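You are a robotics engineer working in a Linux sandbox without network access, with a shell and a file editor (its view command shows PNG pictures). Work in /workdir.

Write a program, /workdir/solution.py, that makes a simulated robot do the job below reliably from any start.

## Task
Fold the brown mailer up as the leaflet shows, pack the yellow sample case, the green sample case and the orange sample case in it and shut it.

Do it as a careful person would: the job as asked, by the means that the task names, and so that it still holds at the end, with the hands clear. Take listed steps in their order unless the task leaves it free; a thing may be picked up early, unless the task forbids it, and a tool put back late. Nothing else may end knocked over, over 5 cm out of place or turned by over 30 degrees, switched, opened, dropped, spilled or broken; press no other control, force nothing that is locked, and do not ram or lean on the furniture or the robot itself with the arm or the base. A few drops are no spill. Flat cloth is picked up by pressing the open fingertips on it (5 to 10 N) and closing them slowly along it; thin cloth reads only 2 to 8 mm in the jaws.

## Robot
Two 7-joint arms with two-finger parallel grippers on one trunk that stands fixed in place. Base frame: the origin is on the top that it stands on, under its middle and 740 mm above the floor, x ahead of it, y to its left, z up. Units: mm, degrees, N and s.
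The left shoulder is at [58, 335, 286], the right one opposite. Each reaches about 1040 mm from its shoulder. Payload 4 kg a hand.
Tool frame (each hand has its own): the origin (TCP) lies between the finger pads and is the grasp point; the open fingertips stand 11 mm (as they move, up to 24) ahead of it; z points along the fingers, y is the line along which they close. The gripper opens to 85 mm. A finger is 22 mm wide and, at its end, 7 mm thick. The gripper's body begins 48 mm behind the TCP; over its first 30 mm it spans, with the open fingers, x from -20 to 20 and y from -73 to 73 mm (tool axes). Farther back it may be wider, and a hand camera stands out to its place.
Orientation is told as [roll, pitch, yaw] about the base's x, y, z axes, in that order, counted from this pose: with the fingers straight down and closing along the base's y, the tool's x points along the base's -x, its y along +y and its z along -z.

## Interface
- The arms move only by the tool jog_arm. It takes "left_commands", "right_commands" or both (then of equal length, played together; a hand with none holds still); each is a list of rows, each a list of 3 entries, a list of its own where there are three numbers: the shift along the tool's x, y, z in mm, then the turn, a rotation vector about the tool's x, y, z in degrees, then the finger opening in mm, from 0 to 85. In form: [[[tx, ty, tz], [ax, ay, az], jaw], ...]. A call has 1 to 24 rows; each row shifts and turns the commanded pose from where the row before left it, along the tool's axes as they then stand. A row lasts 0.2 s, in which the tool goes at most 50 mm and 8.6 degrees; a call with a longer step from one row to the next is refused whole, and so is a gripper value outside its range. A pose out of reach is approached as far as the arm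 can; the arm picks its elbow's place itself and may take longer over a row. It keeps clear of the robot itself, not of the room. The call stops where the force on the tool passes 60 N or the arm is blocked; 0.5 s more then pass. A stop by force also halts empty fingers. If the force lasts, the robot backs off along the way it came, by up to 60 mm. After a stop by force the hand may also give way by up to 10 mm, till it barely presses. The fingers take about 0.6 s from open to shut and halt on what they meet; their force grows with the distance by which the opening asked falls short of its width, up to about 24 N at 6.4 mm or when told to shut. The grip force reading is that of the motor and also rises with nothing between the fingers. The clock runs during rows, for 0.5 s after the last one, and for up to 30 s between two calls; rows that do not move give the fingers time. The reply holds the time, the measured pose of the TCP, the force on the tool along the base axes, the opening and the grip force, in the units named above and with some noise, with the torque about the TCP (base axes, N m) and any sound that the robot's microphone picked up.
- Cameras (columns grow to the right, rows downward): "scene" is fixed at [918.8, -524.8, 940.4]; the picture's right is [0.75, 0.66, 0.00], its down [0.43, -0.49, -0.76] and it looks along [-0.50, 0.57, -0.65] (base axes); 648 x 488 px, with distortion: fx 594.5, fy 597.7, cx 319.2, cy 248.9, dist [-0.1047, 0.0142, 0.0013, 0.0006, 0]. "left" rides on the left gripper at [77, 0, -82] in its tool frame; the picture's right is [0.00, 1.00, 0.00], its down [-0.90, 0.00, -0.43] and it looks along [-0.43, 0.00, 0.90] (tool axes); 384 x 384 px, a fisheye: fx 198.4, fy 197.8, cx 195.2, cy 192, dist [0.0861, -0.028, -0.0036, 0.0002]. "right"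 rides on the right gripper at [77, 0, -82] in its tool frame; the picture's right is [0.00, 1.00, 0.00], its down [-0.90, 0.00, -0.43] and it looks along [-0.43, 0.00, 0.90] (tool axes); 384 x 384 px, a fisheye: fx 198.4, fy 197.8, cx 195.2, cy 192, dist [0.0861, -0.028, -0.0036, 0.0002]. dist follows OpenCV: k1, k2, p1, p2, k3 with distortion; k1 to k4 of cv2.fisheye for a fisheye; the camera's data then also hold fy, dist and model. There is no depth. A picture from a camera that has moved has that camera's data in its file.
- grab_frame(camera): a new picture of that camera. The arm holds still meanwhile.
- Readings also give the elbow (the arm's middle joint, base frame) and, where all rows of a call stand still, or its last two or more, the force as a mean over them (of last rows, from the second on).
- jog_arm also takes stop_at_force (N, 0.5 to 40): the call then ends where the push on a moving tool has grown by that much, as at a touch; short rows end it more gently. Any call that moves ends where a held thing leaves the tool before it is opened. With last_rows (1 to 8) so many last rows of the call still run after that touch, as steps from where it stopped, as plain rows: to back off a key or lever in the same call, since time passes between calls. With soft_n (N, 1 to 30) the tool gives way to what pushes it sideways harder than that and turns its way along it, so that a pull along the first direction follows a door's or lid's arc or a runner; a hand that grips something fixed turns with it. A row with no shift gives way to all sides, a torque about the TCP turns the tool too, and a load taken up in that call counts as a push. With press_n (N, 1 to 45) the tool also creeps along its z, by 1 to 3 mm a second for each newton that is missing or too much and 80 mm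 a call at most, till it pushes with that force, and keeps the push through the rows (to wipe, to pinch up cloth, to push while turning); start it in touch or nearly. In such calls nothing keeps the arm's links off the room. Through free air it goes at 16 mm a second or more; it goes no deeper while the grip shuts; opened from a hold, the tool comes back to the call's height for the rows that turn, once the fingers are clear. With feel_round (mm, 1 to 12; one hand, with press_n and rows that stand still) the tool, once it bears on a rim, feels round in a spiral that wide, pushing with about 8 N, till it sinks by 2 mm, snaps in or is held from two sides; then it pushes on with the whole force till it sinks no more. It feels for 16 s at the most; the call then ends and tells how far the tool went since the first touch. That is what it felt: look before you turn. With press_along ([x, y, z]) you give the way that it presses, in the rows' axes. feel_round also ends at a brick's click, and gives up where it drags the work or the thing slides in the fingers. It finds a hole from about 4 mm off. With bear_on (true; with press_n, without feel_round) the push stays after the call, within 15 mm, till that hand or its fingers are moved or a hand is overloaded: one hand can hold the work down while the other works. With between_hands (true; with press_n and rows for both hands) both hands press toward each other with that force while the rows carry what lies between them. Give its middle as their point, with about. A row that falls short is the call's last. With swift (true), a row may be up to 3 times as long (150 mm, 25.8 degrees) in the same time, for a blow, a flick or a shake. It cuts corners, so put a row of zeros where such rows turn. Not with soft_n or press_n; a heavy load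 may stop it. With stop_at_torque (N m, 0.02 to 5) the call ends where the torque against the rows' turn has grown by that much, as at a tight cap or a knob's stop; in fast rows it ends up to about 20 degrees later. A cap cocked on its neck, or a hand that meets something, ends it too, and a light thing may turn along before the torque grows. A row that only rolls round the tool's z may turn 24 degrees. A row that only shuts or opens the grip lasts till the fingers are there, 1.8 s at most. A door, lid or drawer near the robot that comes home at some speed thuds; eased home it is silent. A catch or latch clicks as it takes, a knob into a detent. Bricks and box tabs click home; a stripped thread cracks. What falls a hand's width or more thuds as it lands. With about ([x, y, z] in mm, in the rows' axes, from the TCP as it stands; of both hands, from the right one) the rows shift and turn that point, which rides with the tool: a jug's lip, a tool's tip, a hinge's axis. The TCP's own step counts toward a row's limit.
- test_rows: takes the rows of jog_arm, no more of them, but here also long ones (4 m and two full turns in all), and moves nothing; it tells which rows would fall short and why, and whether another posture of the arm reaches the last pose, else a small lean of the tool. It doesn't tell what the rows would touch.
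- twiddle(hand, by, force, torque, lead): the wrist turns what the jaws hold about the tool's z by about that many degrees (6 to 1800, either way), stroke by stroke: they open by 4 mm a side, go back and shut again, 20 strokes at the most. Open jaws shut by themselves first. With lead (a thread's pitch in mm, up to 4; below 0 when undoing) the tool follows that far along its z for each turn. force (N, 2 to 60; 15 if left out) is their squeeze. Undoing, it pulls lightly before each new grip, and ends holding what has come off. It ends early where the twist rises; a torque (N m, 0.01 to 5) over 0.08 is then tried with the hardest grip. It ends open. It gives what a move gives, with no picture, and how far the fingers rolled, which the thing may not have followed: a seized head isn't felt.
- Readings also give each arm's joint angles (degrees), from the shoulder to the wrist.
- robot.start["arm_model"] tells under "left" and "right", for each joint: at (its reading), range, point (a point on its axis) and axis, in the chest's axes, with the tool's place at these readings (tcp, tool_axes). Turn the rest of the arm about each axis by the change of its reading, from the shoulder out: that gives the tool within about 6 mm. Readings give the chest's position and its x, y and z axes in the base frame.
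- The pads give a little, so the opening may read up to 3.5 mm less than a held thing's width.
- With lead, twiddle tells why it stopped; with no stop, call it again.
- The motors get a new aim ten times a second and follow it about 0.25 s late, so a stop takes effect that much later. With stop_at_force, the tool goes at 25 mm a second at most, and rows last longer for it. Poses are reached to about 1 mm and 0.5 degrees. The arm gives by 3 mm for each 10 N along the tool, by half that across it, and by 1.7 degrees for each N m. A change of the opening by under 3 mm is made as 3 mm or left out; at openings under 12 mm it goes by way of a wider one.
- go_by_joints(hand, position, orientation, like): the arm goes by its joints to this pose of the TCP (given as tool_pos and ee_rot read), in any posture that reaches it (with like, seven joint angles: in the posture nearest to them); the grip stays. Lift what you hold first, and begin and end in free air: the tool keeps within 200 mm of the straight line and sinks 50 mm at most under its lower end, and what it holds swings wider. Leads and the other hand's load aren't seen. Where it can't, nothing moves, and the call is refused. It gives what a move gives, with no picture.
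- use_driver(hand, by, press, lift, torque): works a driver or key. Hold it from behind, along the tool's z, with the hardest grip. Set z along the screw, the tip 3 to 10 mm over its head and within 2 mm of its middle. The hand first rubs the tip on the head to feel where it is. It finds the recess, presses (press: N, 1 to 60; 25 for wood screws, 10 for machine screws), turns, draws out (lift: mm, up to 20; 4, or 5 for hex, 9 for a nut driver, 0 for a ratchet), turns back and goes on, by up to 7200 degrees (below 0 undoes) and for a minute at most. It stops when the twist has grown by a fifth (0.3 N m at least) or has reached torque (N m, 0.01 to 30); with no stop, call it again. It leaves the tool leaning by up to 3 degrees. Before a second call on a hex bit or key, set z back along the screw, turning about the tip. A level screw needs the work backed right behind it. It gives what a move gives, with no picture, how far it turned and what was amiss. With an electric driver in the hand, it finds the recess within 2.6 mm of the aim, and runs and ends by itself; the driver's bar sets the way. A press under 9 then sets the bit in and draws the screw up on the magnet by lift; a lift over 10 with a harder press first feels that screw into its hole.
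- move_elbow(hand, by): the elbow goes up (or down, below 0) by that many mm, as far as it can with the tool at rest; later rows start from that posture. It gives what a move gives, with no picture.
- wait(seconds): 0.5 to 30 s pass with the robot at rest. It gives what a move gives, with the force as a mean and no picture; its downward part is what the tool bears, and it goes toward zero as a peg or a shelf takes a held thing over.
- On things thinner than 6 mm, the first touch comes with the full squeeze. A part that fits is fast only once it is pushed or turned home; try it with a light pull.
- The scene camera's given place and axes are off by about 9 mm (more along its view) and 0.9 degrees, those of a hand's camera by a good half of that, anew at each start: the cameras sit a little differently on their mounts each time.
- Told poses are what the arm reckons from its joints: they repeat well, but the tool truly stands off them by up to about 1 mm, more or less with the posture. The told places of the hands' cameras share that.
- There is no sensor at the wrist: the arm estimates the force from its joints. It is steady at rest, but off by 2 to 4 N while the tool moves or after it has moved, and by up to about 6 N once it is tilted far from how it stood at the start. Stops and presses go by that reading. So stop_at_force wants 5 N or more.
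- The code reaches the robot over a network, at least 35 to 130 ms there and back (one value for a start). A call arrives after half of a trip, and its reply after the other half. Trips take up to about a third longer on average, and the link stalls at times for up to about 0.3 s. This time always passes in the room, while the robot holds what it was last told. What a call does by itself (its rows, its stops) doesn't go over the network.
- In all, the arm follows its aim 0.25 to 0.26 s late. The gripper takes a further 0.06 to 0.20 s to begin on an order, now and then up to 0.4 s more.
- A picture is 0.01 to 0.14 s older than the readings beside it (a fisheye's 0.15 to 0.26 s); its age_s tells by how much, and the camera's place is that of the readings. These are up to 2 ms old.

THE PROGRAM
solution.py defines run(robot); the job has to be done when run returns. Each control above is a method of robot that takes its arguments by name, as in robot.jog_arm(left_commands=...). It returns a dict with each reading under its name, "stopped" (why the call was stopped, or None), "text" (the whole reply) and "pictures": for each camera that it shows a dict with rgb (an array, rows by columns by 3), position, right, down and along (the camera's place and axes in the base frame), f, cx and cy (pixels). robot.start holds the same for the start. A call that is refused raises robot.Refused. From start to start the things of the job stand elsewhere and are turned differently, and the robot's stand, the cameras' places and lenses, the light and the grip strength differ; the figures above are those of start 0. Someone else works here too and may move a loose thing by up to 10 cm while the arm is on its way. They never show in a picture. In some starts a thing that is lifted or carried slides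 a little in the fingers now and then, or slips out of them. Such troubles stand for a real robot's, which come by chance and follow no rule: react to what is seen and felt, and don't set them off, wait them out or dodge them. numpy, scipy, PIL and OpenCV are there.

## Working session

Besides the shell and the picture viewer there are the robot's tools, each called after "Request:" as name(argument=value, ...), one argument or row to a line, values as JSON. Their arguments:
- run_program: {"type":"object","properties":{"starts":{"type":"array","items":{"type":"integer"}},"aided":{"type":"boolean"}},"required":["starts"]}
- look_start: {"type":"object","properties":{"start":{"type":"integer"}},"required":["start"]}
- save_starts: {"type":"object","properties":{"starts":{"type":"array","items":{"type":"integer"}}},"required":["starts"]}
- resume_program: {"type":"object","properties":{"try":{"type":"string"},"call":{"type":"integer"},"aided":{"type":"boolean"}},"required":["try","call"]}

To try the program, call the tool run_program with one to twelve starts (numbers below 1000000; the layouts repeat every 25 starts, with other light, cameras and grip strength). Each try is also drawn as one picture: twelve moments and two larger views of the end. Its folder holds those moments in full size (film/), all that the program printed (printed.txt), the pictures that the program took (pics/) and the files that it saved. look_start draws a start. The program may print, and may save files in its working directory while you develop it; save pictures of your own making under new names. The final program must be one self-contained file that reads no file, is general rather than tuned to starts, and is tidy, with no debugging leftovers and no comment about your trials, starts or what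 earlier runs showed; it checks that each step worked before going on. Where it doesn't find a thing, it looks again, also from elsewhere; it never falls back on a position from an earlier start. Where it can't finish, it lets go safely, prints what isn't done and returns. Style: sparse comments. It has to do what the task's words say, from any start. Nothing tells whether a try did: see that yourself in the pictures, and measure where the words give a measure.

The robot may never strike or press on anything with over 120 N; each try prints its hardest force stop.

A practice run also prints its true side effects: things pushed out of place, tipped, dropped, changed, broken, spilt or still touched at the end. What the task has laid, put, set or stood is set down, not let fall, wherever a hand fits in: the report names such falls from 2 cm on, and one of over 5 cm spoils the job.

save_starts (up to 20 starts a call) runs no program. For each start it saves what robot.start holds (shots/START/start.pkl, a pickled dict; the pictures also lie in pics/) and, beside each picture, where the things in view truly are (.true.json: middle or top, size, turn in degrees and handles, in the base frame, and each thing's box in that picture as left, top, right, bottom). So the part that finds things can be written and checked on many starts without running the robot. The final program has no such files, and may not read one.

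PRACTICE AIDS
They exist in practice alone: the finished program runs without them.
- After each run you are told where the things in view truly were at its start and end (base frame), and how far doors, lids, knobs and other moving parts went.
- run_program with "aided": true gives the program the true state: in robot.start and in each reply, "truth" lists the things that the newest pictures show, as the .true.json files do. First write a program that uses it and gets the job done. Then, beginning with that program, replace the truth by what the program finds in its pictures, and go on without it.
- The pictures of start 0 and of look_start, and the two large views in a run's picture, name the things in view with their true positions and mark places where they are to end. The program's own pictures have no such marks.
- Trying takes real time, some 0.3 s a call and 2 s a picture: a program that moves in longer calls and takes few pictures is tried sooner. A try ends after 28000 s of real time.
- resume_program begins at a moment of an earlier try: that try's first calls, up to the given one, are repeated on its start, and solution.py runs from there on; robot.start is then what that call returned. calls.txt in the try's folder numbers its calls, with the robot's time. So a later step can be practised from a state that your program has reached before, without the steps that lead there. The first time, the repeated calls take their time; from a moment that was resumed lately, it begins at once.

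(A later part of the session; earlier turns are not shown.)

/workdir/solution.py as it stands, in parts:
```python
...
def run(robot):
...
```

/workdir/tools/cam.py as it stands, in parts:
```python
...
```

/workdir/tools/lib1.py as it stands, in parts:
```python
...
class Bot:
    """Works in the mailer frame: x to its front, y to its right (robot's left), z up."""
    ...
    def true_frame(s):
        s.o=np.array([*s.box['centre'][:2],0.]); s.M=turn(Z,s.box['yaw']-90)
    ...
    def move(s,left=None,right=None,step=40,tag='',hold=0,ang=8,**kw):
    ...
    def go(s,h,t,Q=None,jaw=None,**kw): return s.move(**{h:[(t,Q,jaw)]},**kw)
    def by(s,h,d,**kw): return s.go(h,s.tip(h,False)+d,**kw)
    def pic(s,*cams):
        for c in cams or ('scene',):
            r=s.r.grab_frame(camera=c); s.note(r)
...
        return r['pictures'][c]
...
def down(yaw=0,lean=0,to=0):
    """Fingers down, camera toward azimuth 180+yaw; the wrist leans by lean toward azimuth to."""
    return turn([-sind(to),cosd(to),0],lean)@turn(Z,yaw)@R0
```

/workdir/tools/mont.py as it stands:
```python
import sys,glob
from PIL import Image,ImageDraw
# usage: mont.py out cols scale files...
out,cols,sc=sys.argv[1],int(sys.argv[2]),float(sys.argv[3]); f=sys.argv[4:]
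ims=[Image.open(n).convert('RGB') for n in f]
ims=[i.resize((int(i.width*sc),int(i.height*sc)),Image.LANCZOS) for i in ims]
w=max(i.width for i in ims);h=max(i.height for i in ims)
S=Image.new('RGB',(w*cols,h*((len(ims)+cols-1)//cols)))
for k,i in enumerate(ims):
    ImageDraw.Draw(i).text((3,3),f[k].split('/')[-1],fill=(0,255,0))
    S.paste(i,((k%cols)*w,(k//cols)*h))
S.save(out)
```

```bash
cd /workdir && ls && cat tools/lib1.py && cat tools/last.sh && cat tools/cam.py && sed -n '/^def run/,$p' solution.py
```

```text
pics
runs
shots
solution.py
start0
tools
view
import math
import numpy as np
from scipy.spatial.transform import Rotation as Rot
R0=np.diag([-1.,1,-1])
def rmat(e): return Rot.from_euler('xyz',e,degrees=True).as_matrix()@R0
def eul(R): return Rot.from_matrix(R@R0).as_euler('xyz',degrees=True)
def unit(v):
    v=np.array(v,float); return v/np.linalg.norm(v)
def turn(axis,deg): return Rot.from_rotvec(unit(axis)*deg,degrees=True).as_matrix()
def frame(z,x):
    z=unit(z); x=np.array(x,float); x=unit(x-z*(x@z)); return np.column_stack([x,np.cross(z,x),z])
def reach(jaw): return 24-57.2+math.sqrt(57.5**2-(jaw/2-5.7)**2)
def sind(a): return math.sin(math.radians(a))
def cosd(a): return math.cos(math.radians(a))
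X,Y,Z=np.eye(3)
def fmt(v,n=1): return '('+' '.join(f'{x:.{n}f}' for x in v)+')'
SHORT={'front wall':'F','back wall':'B','lid':'L','tuck flap':'T'}
for s_,c_ in (('left','l'),('right','r')):
    for n_,k_ in (('front ear','fe'),('back ear','be'),('outer wall','o'),('wall top','t'),('inner wall','i'),('lid wing','w')): SHORT[s_+' '+n_]=c_+k_
class Bot:
    """Works in the mailer frame: x to its front, y to its right (robot's left), z up."""
    def __init__(s,robot):
        s.r=robot; s.last=robot.start; s.cmd={}; s.jaw={}; s.o=np.zeros(3); s.M=np.eye(3); s.ang={}
        for h in('left','right'):
            s.cmd[h]=s.meas(h); g=robot.start[h+'_finger_gap']; s.jaw[h]=0 if g<6 else min(85,g)
        s.note(robot.start)
    def meas(s,h): return np.array(s.last[h+'_tool_pos']),rmat(s.last[h+'_ee_rot'])
    def note(s,r):
        s.seen={}
        for t in r.get('truth',[]):
            if t['name']=='brown mailer': s.box=t
            if t['name'].startswith('brown mailer ') and 'now' in t: s.seen[SHORT[t['name'][13:]]]=t['now']
            if 'sample case' in t['name'] and 'centre' in t: s.__dict__.setdefault('cases',{})[t['name'].split()[0]]=t
        s.ang.update(s.seen)
    def true_frame(s):
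        s.o=np.array([*s.box['centre'][:2],0.]); s.M=turn(Z,s.box['yaw']-90)
    def tip(s,h,meas=True):
        p,R=s.meas(h) if meas else s.cmd[h]
        return s.M.T@(p+R[:,2]*reach(s.jaw[h])-s.o)
    def ori(s,h): return s.M.T@s.cmd[h][1]
    def force(s,h): return s.M.T@np.array(s.last.get(h+'_mean force',s.last[h+'_contact_force']))
    def say(s,tag=''):
        o=f"{s.last['time']:.0f}s {tag}"
        for h in s.moved: o+=f" {h[0].upper()} {fmt(s.tip(h))} F{fmt(s.force(h))} g{s.last[h+'_finger_gap']:.0f}"
        o+=' | '+' '.join(f'{k}={v:.0f}' for k,v in s.seen.items() if abs(v)>0.6)
        b=s.box; o+=f" | {fmt(s.M.T@(np.array(b['centre'])-s.o),0)} {b['yaw']:.0f} {b['tilt']}"
        if s.last['stopped']: o+=' STOP '+s.last['stopped'][11:75]
        extra=[l for l in s.last['text'].split('\n') if not l.startswith(('time','left_','right_','chest','left joints','right joints','stopped'))]
        if extra: o+=' ## '+' / '.join(extra)[:300]
        for h in s.moved:
            e=np.linalg.norm(s.meas(h)[0]-s.cmd[h][0])
            if e>8: o+=f' !!{h} off {e:.0f} j{s.last[h+"_joint angles"]}'
        print(o)
    def world(s,h,w):
        t,Q,jaw=(tuple(w)+(None,None))[:3]
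        return t,Q,jaw
    def plan(s,h,way,step,ang=8):
        p,R=s.cmd[h]; jaw=s.jaw[h]; out=[]
        for w in way:
            t,Q,j=(tuple(w)+(None,None))[:3]
            Q=R if Q is None else s.M@Q; j=jaw if j is None else j
            a=p+R[:,2]*reach(jaw); b=a if t is None else s.o+s.M@np.array(t,float)
            rv=Rot.from_matrix(R.T@Q).as_rotvec(degrees=True)
            n=max(1,math.ceil(max(np.linalg.norm(b-a)/step,np.linalg.norm(rv)/ang)-1e-6))
            for i in range(1,n+1):
                C=R@Rot.from_rotvec(rv*i/n,degrees=True).as_matrix(); g=jaw+(j-jaw)*i/n
                out.append((a+(b-a)*i/n-C[:,2]*reach(g),C,g))
            p,R,jaw=out[-1]
        return out
    def move(s,left=None,right=None,step=40,tag='',hold=0,ang=8,**kw):
        P={h:s.plan(h,w,step,ang) for h,w in(('left',left),('right',right)) if w}
        n=max(len(v) for v in P.values())+hold
        for v in P.values(): v+=[v[-1]]*(n-len(v))
        s.moved=list(P)
        for i in range(0,n,24):
            args={}
            for h,v in P.items():
                rows=[]
                for q,Q,j in v[i:i+24]:
                    p,R=s.cmd[h]
                    rows.append([(R.T@(q-p)).tolist(),Rot.from_matrix(R.T@Q).as_rotvec(degrees=True).tolist(),float(j)])
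                    s.cmd[h]=(q,Q); s.jaw[h]=j
                args[h+'_commands']=rows
            s.last=s.r.jog_arm(**args,**kw); s.note(s.last)
            if s.last['stopped']:
                for h in P: s.cmd[h]=s.meas(h)
                if 'held thing left' in s.last['stopped']:
                    rest={h:[(s.M.T@(v[-1][0]+v[-1][1][:,2]*reach(v[-1][2])-s.o),s.M.T@v[-1][1],v[-1][2])] for h,v in P.items()}
                    return s.move(**rest,step=step,tag=str(tag)+' (again)',hold=hold)
                break
        if tag!='.' or s.last['stopped'] or 'reach' in s.last['text']: s.say(tag)
        return s.last['stopped']
    def go(s,h,t,Q=None,jaw=None,**kw): return s.move(**{h:[(t,Q,jaw)]},**kw)
    def by(s,h,d,**kw): return s.go(h,s.tip(h,False)+d,**kw)
    def pic(s,*cams):
        for c in cams or ('scene',):
            r=s.r.grab_frame(camera=c); s.note(r)
            print('   pic',c,' '.join(f'{k}={v:.0f}' if abs(v)>.6 else k for k,v in s.seen.items()))
        return r['pictures'][c]
    def press(s,h,xy,Q,n=8,z0=12):
        s.go(h,[*xy,z0],Q)
        s.go(h,[*xy,-6],step=4,stop_at_force=5)
        s.by(h,[0,0,-n/2.5],hold=2)
def down(yaw=0,lean=0,to=0):
    """Fingers down, camera toward azimuth 180+yaw; the wrist leans by lean toward azimuth to."""
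    return turn([-sind(to),cosd(to),0],lean)@turn(Z,yaw)@R0
#!/bin/bash
# last.sh [npics] [cols] [scale]
cd /workdir; date; d=$(ls -d runs/* | tail -1); echo $d; cut -c1-300 $d/printed.txt
[ -n "$1" ] && python3 tools/mont.py view/a.png ${2:-3} ${3:-1} $(ls $d/pics/*.png | grep -v /000_ | tail -$1)
true
import numpy as np, json, cv2
from PIL import Image
def load(n):
    c=json.load(open(n.replace('.png','.json'))); c['rgb']=np.array(Image.open(n).convert('RGB')); return c
def project(c,P):
    P=np.asarray(P,float); d=P-np.array(c['position'])
    x=d@np.array(c['right']);y=d@np.array(c['down']);z=d@np.array(c['along']);k=c['dist']
    if c['model']=='fisheye':
        r=np.hypot(x,y)+1e-9;t=np.arctan2(r,z);t2=t*t
        s=t*(1+t2*(k[0]+t2*(k[1]+t2*(k[2]+t2*k[3]))))/r;u=x*s;v=y*s;ok=t<1.15
    else:
        ok=z>1;z=np.maximum(z,1);x=x/z;y=y/z;r2=x*x+y*y;s=1+r2*(k[0]+r2*(k[1]+r2*k[4]));ok&=r2<1
        u=x*s+2*k[2]*x*y+k[3]*(r2+2*x*x);v=y*s+k[2]*(r2+2*y*y)+2*k[3]*x*y
    return np.stack([np.where(ok,c['cx']+c['f']*u,-99),np.where(ok,c['cy']+c['fy']*v,-99)],-1)
def ortho(c,o,ex,ey,w,h,s,z=3):
    g=np.mgrid[0:int(h*s),0:int(w*s)]/s
    P=np.array([o[0],o[1],z])+g[1][...,None]*np.array([*ex,0])+g[0][...,None]*np.array([*ey,0])
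    uv=project(c,P).astype(np.float32)
    return cv2.remap(c['rgb'],uv[...,0],uv[...,1],cv2.INTER_CUBIC)
def run(robot):
    b=Bot(robot); b.true_frame(); r=-30
    b.cmd['left']=(b.cmd['left'][0]-[0,0,9],b.cmd['left'][1])
    def wait(t):
        b.last=robot.wait(seconds=t); b.note(b.last); b.say(f'wait {t}')
    b.move(right=[([140,r,60],),([120,r,90],),([45,r,90],down(-180,0,0)),([45,r,50],)],tag='.')
    def pt(a,d=52): return ([54+d*cosd(a)-1.5*sind(a)-11,r,1.5+d*sind(a)+1.5*cosd(a)],)
    def arc(a0,a1): return [pt(a) for a in np.linspace(a0,a1,max(2,int(abs(a1-a0)/8)+1))]
    for low in (68,58,45,25,5):
        b.move(right=arc(80,low),step=10,hold=5,tag=low)
        b.move(right=arc(low,85),step=10,hold=2,tag='rel')
    def pt(a,d=50): return ([54+d*cosd(a)+1.5*sind(a)+9.5,r,1.5+d*sind(a)-1.5*cosd(a)-5.5],)
    b.move(right=[([60,r,90],),([150,r,90],down(-180,30,0)),([140,r,-15],),([112,r,-20],),([110,r,0],),([100,r,20],)],tag='.')
    for top in (70,90,120):
        b.move(right=[([100,r,20],)]+arc(50,top),hold=10,step=10,tag=top)
        b.move(right=arc(top,50)+[([125,r,10],)],hold=2,step=10,tag='rel')
```

```bash
cd /workdir && ls view runs runs/018_start18 runs/018_start18/* | head -120; cat shots/18/pics/*scene*.true.json | head -150
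```

```text
runs/018_start18/calls.txt
runs/018_start18/film.png
runs/018_start18/printed.txt
runs/018_start18/solution.py

runs:
003_start21
004_start21
005_start8
006_start7
007_start18
008_start18
009_start7
010_start18
011_start18
012_start18
013_start18
014_start18
015_start18
016_start18
017_start18
018_start18

runs/018_start18:
calls.txt
film
film.png
printed.txt
solution.py

runs/018_start18/film:
00_25s.png
01_33s.png
02_46s.png
03_53s.png
04_61s.png
05_76s.png
06_82s.png
07_94s.png
08_100s.png
09_107s.png
10_122s.png
11_125s.png

view:
a.png
leaf.png
s0.png
s1.png
s2.png
{"time_s": 0.0, "things": [{"name": "brown mailer", "centre": [260.0, 45.0, 2.0], "size": [196.0, 108.0, 3.0], "yaw": 92.0, "tilt": 0, "foot_top_z": [0.0, 3.0], "box": [298, 236, 341, 292]}, {"name": "yellow sample case", "centre": [319.0, -342.0, 9.0], "size": [76.0, 46.0, 17.0], "yaw": -31.0, "tilt": 0, "foot_top_z": [0.0, 17.0], "box": [224, 345, 248, 375]}, {"name": "brown mailer inside", "top": [256.0, 45.0, 3.0], "size": [152.0, 81.0], "yaw": 92.0}, {"name": "green sample case", "centre": [45.0, -206.0, 9.0], "size": [76.0, 46.0, 17.0], "yaw": 39.0, "tilt": 0, "foot_top_z": [0.0, 17.0], "box": [186, 271, 214, 287]}, {"name": "orange sample case", "centre": [326.0, 329.0, 9.0], "size": [76.0, 46.0, 17.0], "yaw": -90.0, "tilt": 0, "foot_top_z": [0.0, 17.0], "box": [367, 207, 391, 229]}, {"name": "brown mailer right front ear", "centre": [340.0, 167.0, 2.0], "handles": [[335.0, 185.0, 2.0]], "moves": "turns", "axis": [1.0, 0.04, 0.0], "pivot": [343.0, 143.0, 2.0], "now": -0.0, "shut_open": [90.0, 0.0], "box": [342, 243, 361, 260]}, {"name": "brown mailer front wall", "centre": [345.0, 48.0, 2.0], "moves": "turns", "axis": [0.04, -1.0, 0.0], "pivot": [314.0, 47.0, 2.0], "now": 0.0, "shut_open":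 [90.0, 0.0], "box": [304, 251, 357, 303]}, {"name": "brown mailer right outer wall", "centre": [255.0, 175.0, 2.0], "moves": "turns", "axis": [1.0, 0.04, 0.0], "pivot": [257.0, 143.0, 2.0], "now": -0.0, "shut_open": [90.0, 0.0], "box": [313, 224, 353, 251]}, {"name": "brown mailer right wall top", "centre": [254.0, 209.0, 2.0], "moves": "turns", "axis": [1.0, 0.04, 0.0], "pivot": [254.0, 206.0, 2.0], "now": 0.0, "shut_open": [90.0, 0.0], "box": [325, 223, 353, 238]}, {"name": "brown mailer right inner wall", "centre": [253.0, 244.0, 2.0], "handles": [[252.0, 267.0, 2.0]], "moves": "turns", "axis": [1.0, 0.04, 0.0], "pivot": [254.0, 213.0, 2.0], "now": 0.0, "shut_open": [90.0, 0.0], "box": [327, 213, 362, 237]}, {"name": "brown mailer left front ear", "centre": [349.0, -71.0, 2.0], "handles": [[346.0, -89.0, 2.0]], "moves": "turns", "axis": [-1.0, -0.04, 0.0], "pivot": [350.0, -47.0, 2.0], "now": -0.0, "shut_open": [90.0, 0.0], "box": [295, 292, 321, 311]}, {"name": "brown mailer right back ear", "centre": [172.0, 160.0, 2.0], "handles": [[175.0, 178.0, 2.0]], "moves": "turns", "axis": [1.0, 0.04, 0.0], "pivot": [170.0, 136.0, 2.0], "now": 0.0, "shut_open": [90.0, 0.0], "box": [298, 221, 320, 236]}, {"name": "brown mailer back wall", "centre": [175.0, 41.0, 2.0], "moves": "turns", "axis": [-0.04, 1.0, 0.0], "pivot": [206.0, 43.0, 2.0], "now": -0.0, "shut_open": [90.0, 0.0], "box": [259, 228, 312, 267]}, {"name": "brown mailer left outer wall", "centre": [265.0, -85.0, 2.0], "moves": "turns", "axis": [-1.0, -0.04, 0.0], "pivot": [264.0, -54.0, 2.0], "now": -0.0, "shut_open": [90.0, 0.0], "box": [261, 283, 304, 308]}, {"name": "red cord reel", "centre": [260.0, -425.0, 15.0], "size": [56.0, 56.0, 30.0], "yaw": 90.0, "tilt": 0, "foot_top_z": [0.0, 30.0], "box": [187, 356, 210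, 380]}, {"name": "brown mailer left inner wall", "centre": [268.0, -154.0, 2.0], "handles": [[269.0, -178.0, 2.0]], "moves": "turns", "axis": [-1.0, -0.04, 0.0], "pivot": [267.0, -123.0, 2.0], "now": 0.0, "shut_open": [90.0, 0.0], "box": [248, 291, 288, 321]}]}
```

View /workdir/view/leaf.png

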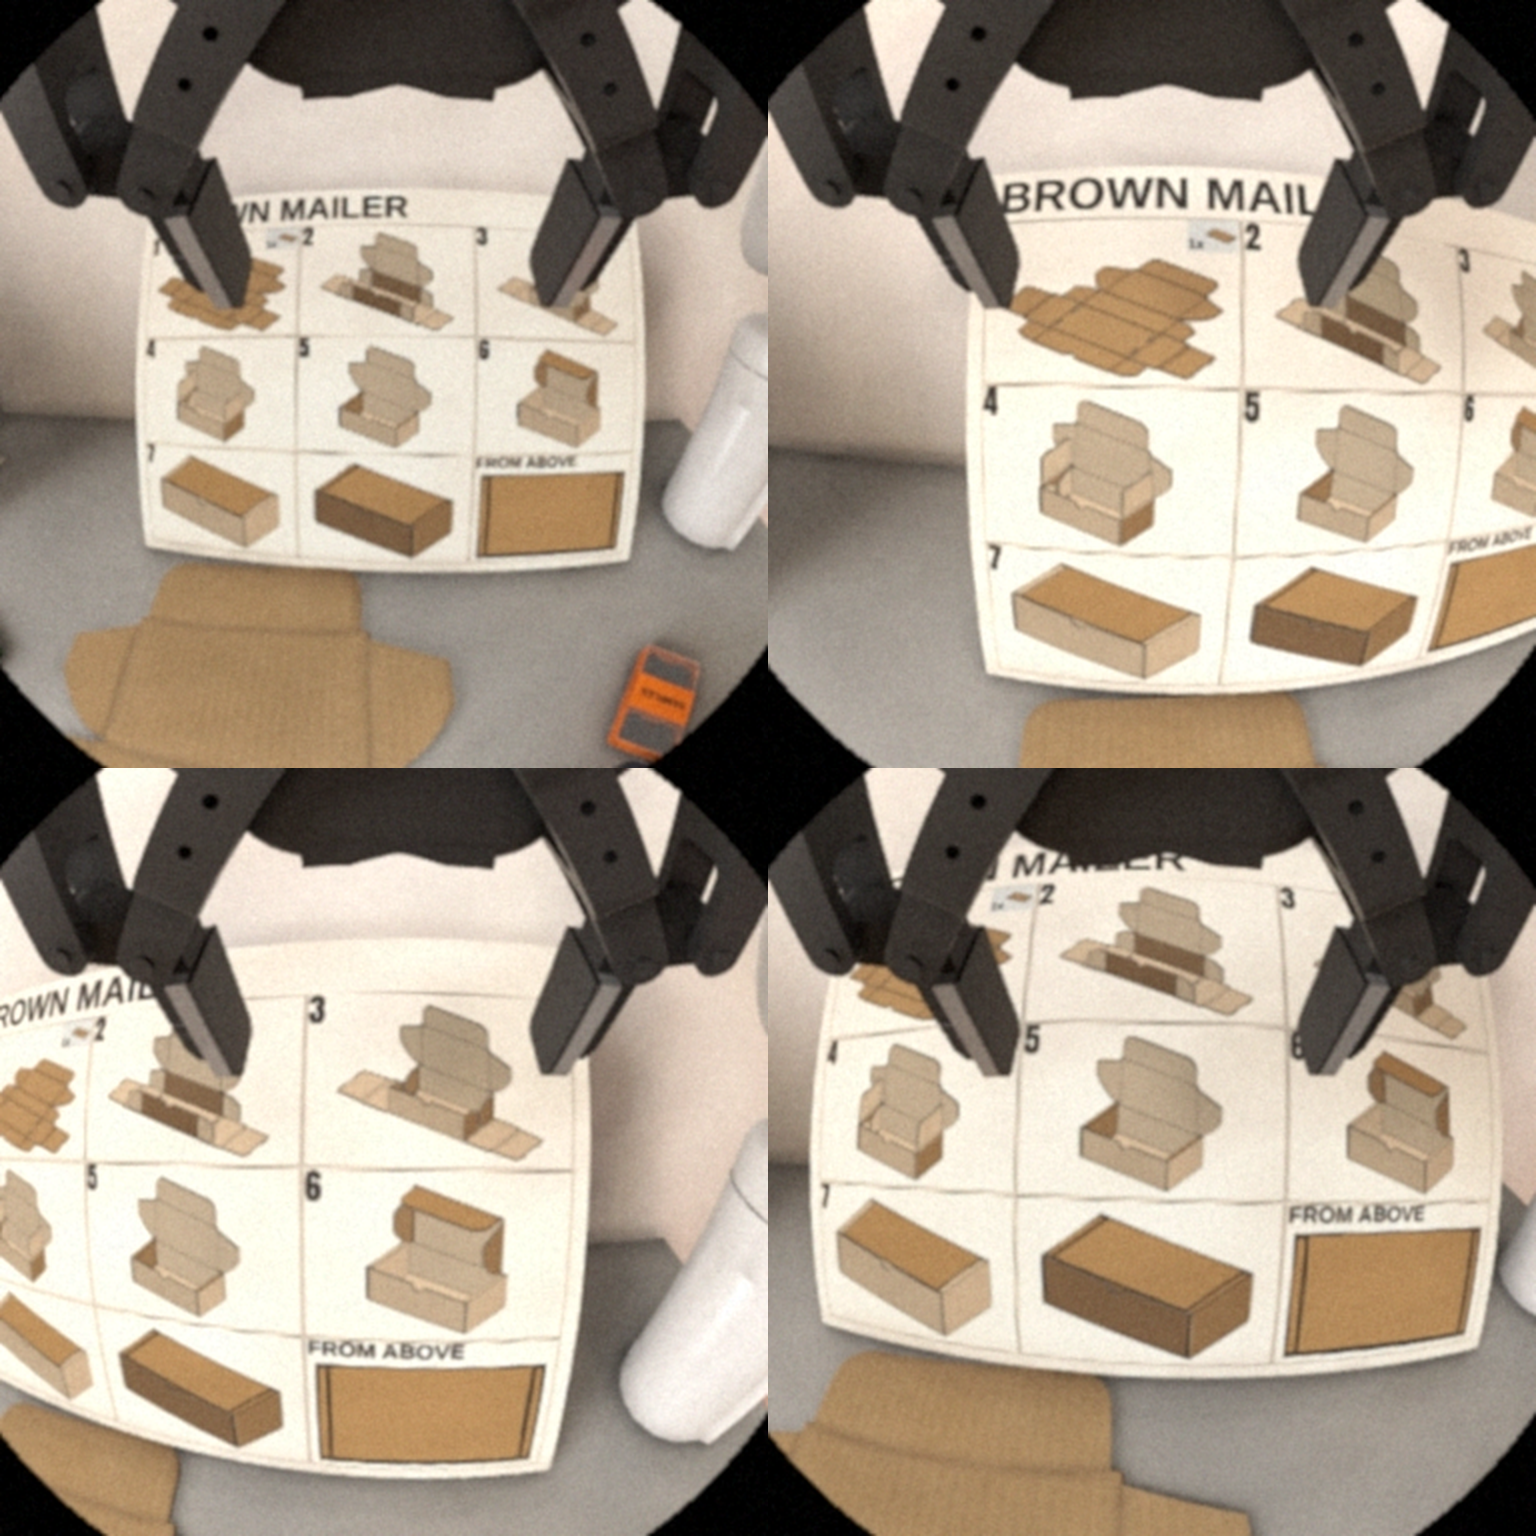

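View /workdir/runs/018_start18/film.png

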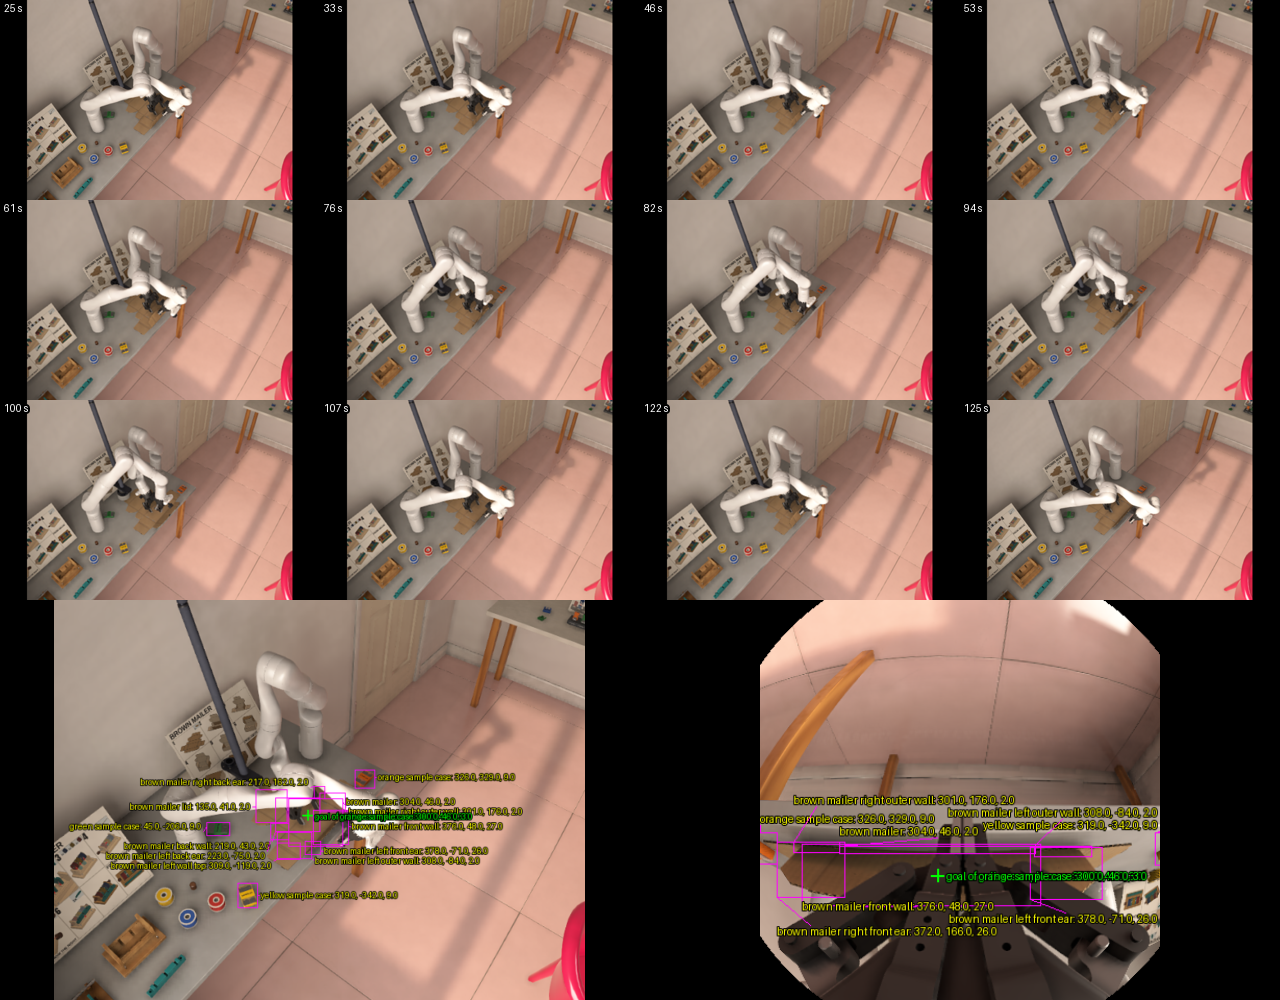

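```bash
cd /workdir && cat > tools/layouts.py <<'E'
import json,glob,numpy as np,cv2
def things(n):
    T={}
    for f in glob.glob(f'shots/{n}/pics/*.true.json'):
        for t in json.load(open(f))['things']: T[t['name']]=t
    return T
half=[(117.8,0),(117.8,127),(99,145),(56,145),(54,98),(54,168),(50,168),(50,229),(-50,229),(-50,168),(-54,168),(-54,98),(-56,145),(-99,145),(-117,127),(-117,87),(-132,109),(-147,128),(-163,142),(-199,142),(-217,87),(-222,82),(-278,82),(-278,0)]
OUT=np.array(half+[(a,-b) for a,b in half[::-1]],float)
if __name__=='__main__':
    s=.3; W,H=int(1250*s),int(650*s); im=np.full((H*5,W*5,3),255,np.uint8)
    for n in range(25):
        T=things(n); ox,oy=n%5*W,n//5*H
        P=lambda p:np.round(np.stack([ox+(600-np.array(p)[...,1])*s,oy+(480-np.array(p)[...,0])*s],-1)).astype(np.int32)
        def place(c,yaw,pts):
            a=np.radians(yaw); R=np.array([[np.cos(a),-np.sin(a)],[np.sin(a),np.cos(a)]]); return np.array(c[:2])+np.array(pts)@R.T
        b=T['brown mailer']; cv2.fillPoly(im,[P(place(b['centre'],b['yaw']-90,OUT))],(120,170,210))
        cv2.polylines(im,[P(place([335,80],0,OUT))],True,(0,0,0))
        o=f"{n}: box {b['centre'][:2]} {b['yaw']}"
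        for k,t in T.items():
            if k.startswith('brown') or 'size' not in t or 'centre' not in t: continue
            a,c=t['size'][0]/2,t['size'][1]/2
            col={'yel':(0,220,220),'gre':(0,160,0),'ora':(0,120,255)}.get(k[:3],(150,150,150)) if 'sample' in k else (150,150,150)
            cv2.fillPoly(im,[P(place(t['centre'],t['yaw'],[(a,c),(a,-c),(-a,-c),(-a,c)]))],col)
        for c in((0,0),(60,330),(60,-330)): cv2.circle(im,tuple(P(c).tolist()),14,(60,60,60),1)
        cv2.line(im,tuple(P((397,520)).tolist()),tuple(P((397,-640)).tolist()),(255,0,0))
        cv2.putText(im,str(n),(ox+2,oy+14),0,.5,(0,0,0))
    cv2.imwrite('view/a.png',im)
E
python3 tools/layouts.py
```

```text
(no output)
```

View /workdir/view/a.png

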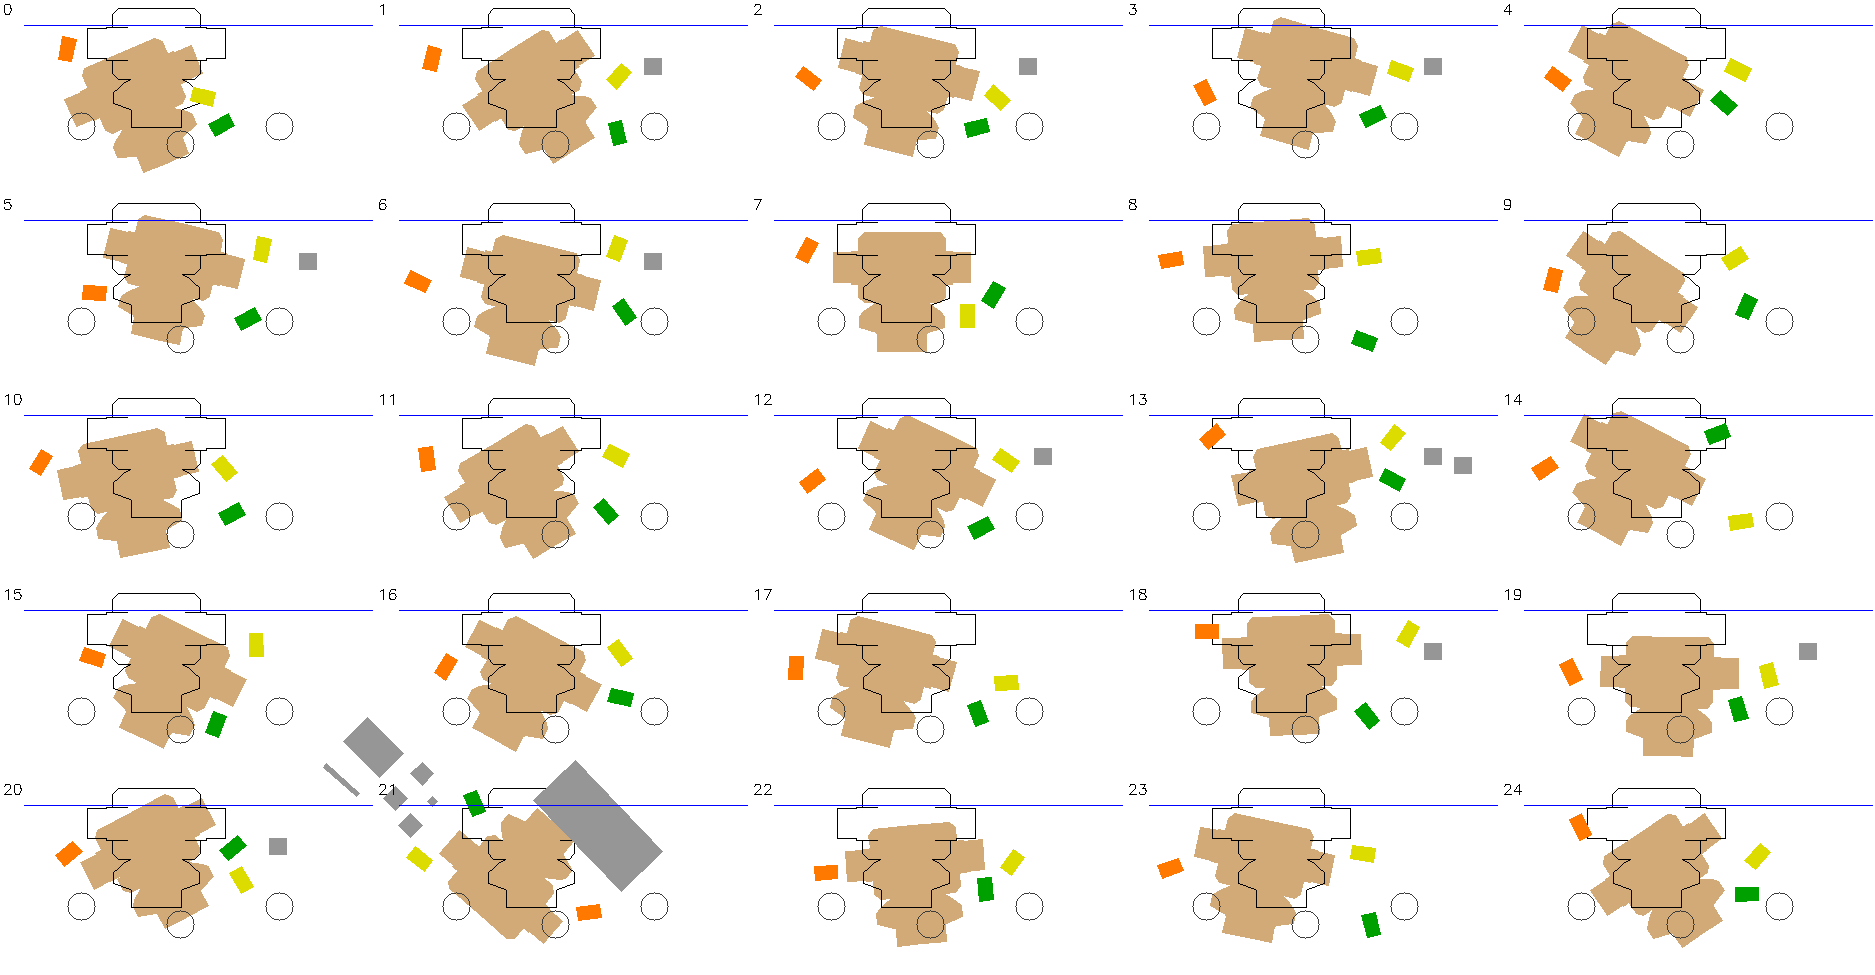

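```bash
cd /workdir && cat > tools/dev.py <<'E'

def pose(b):
    return np.array(b.box['centre'][:2]),b.box['yaw']-90
def drag(b,goal=(335,90)):
    b.pic('scene'); b.true_frame()
    b.move(right=[([30,0,60],down(0),70)],tag='.')
    for k in range(4):
        b.true_frame(); c,a=pose(b)
        if np.linalg.norm(c-goal)<4 and abs(a)<1.5: break
        b.move(right=[([30,0,15],down(0),70)],tag='.')
        b.go('right',[30,0,1.5],step=5,hold=3,tag='press')
        b.o=np.array([*goal,0.]); b.M=np.eye(3)
        b.go('right',[30,0,1.5],down(0),step=10,ang=3,hold=1,tag='drag')
        b.by('right',[0,0,15],tag='.')
E
cat > tools/mk.sh <<'E'
#!/bin/bash
cd /workdir; { cat tools/lib1.py tools/dev.py; echo; echo 'def run(robot):'; echo '    b=Bot(robot); b.true_frame()'; sed 's/^/    /'; } > solution.py; python3 -m py_compile solution.py
E
chmod +x tools/mk.sh; tools/mk.sh <<'E'
drag(b)
E
```

```text
(no output)
```

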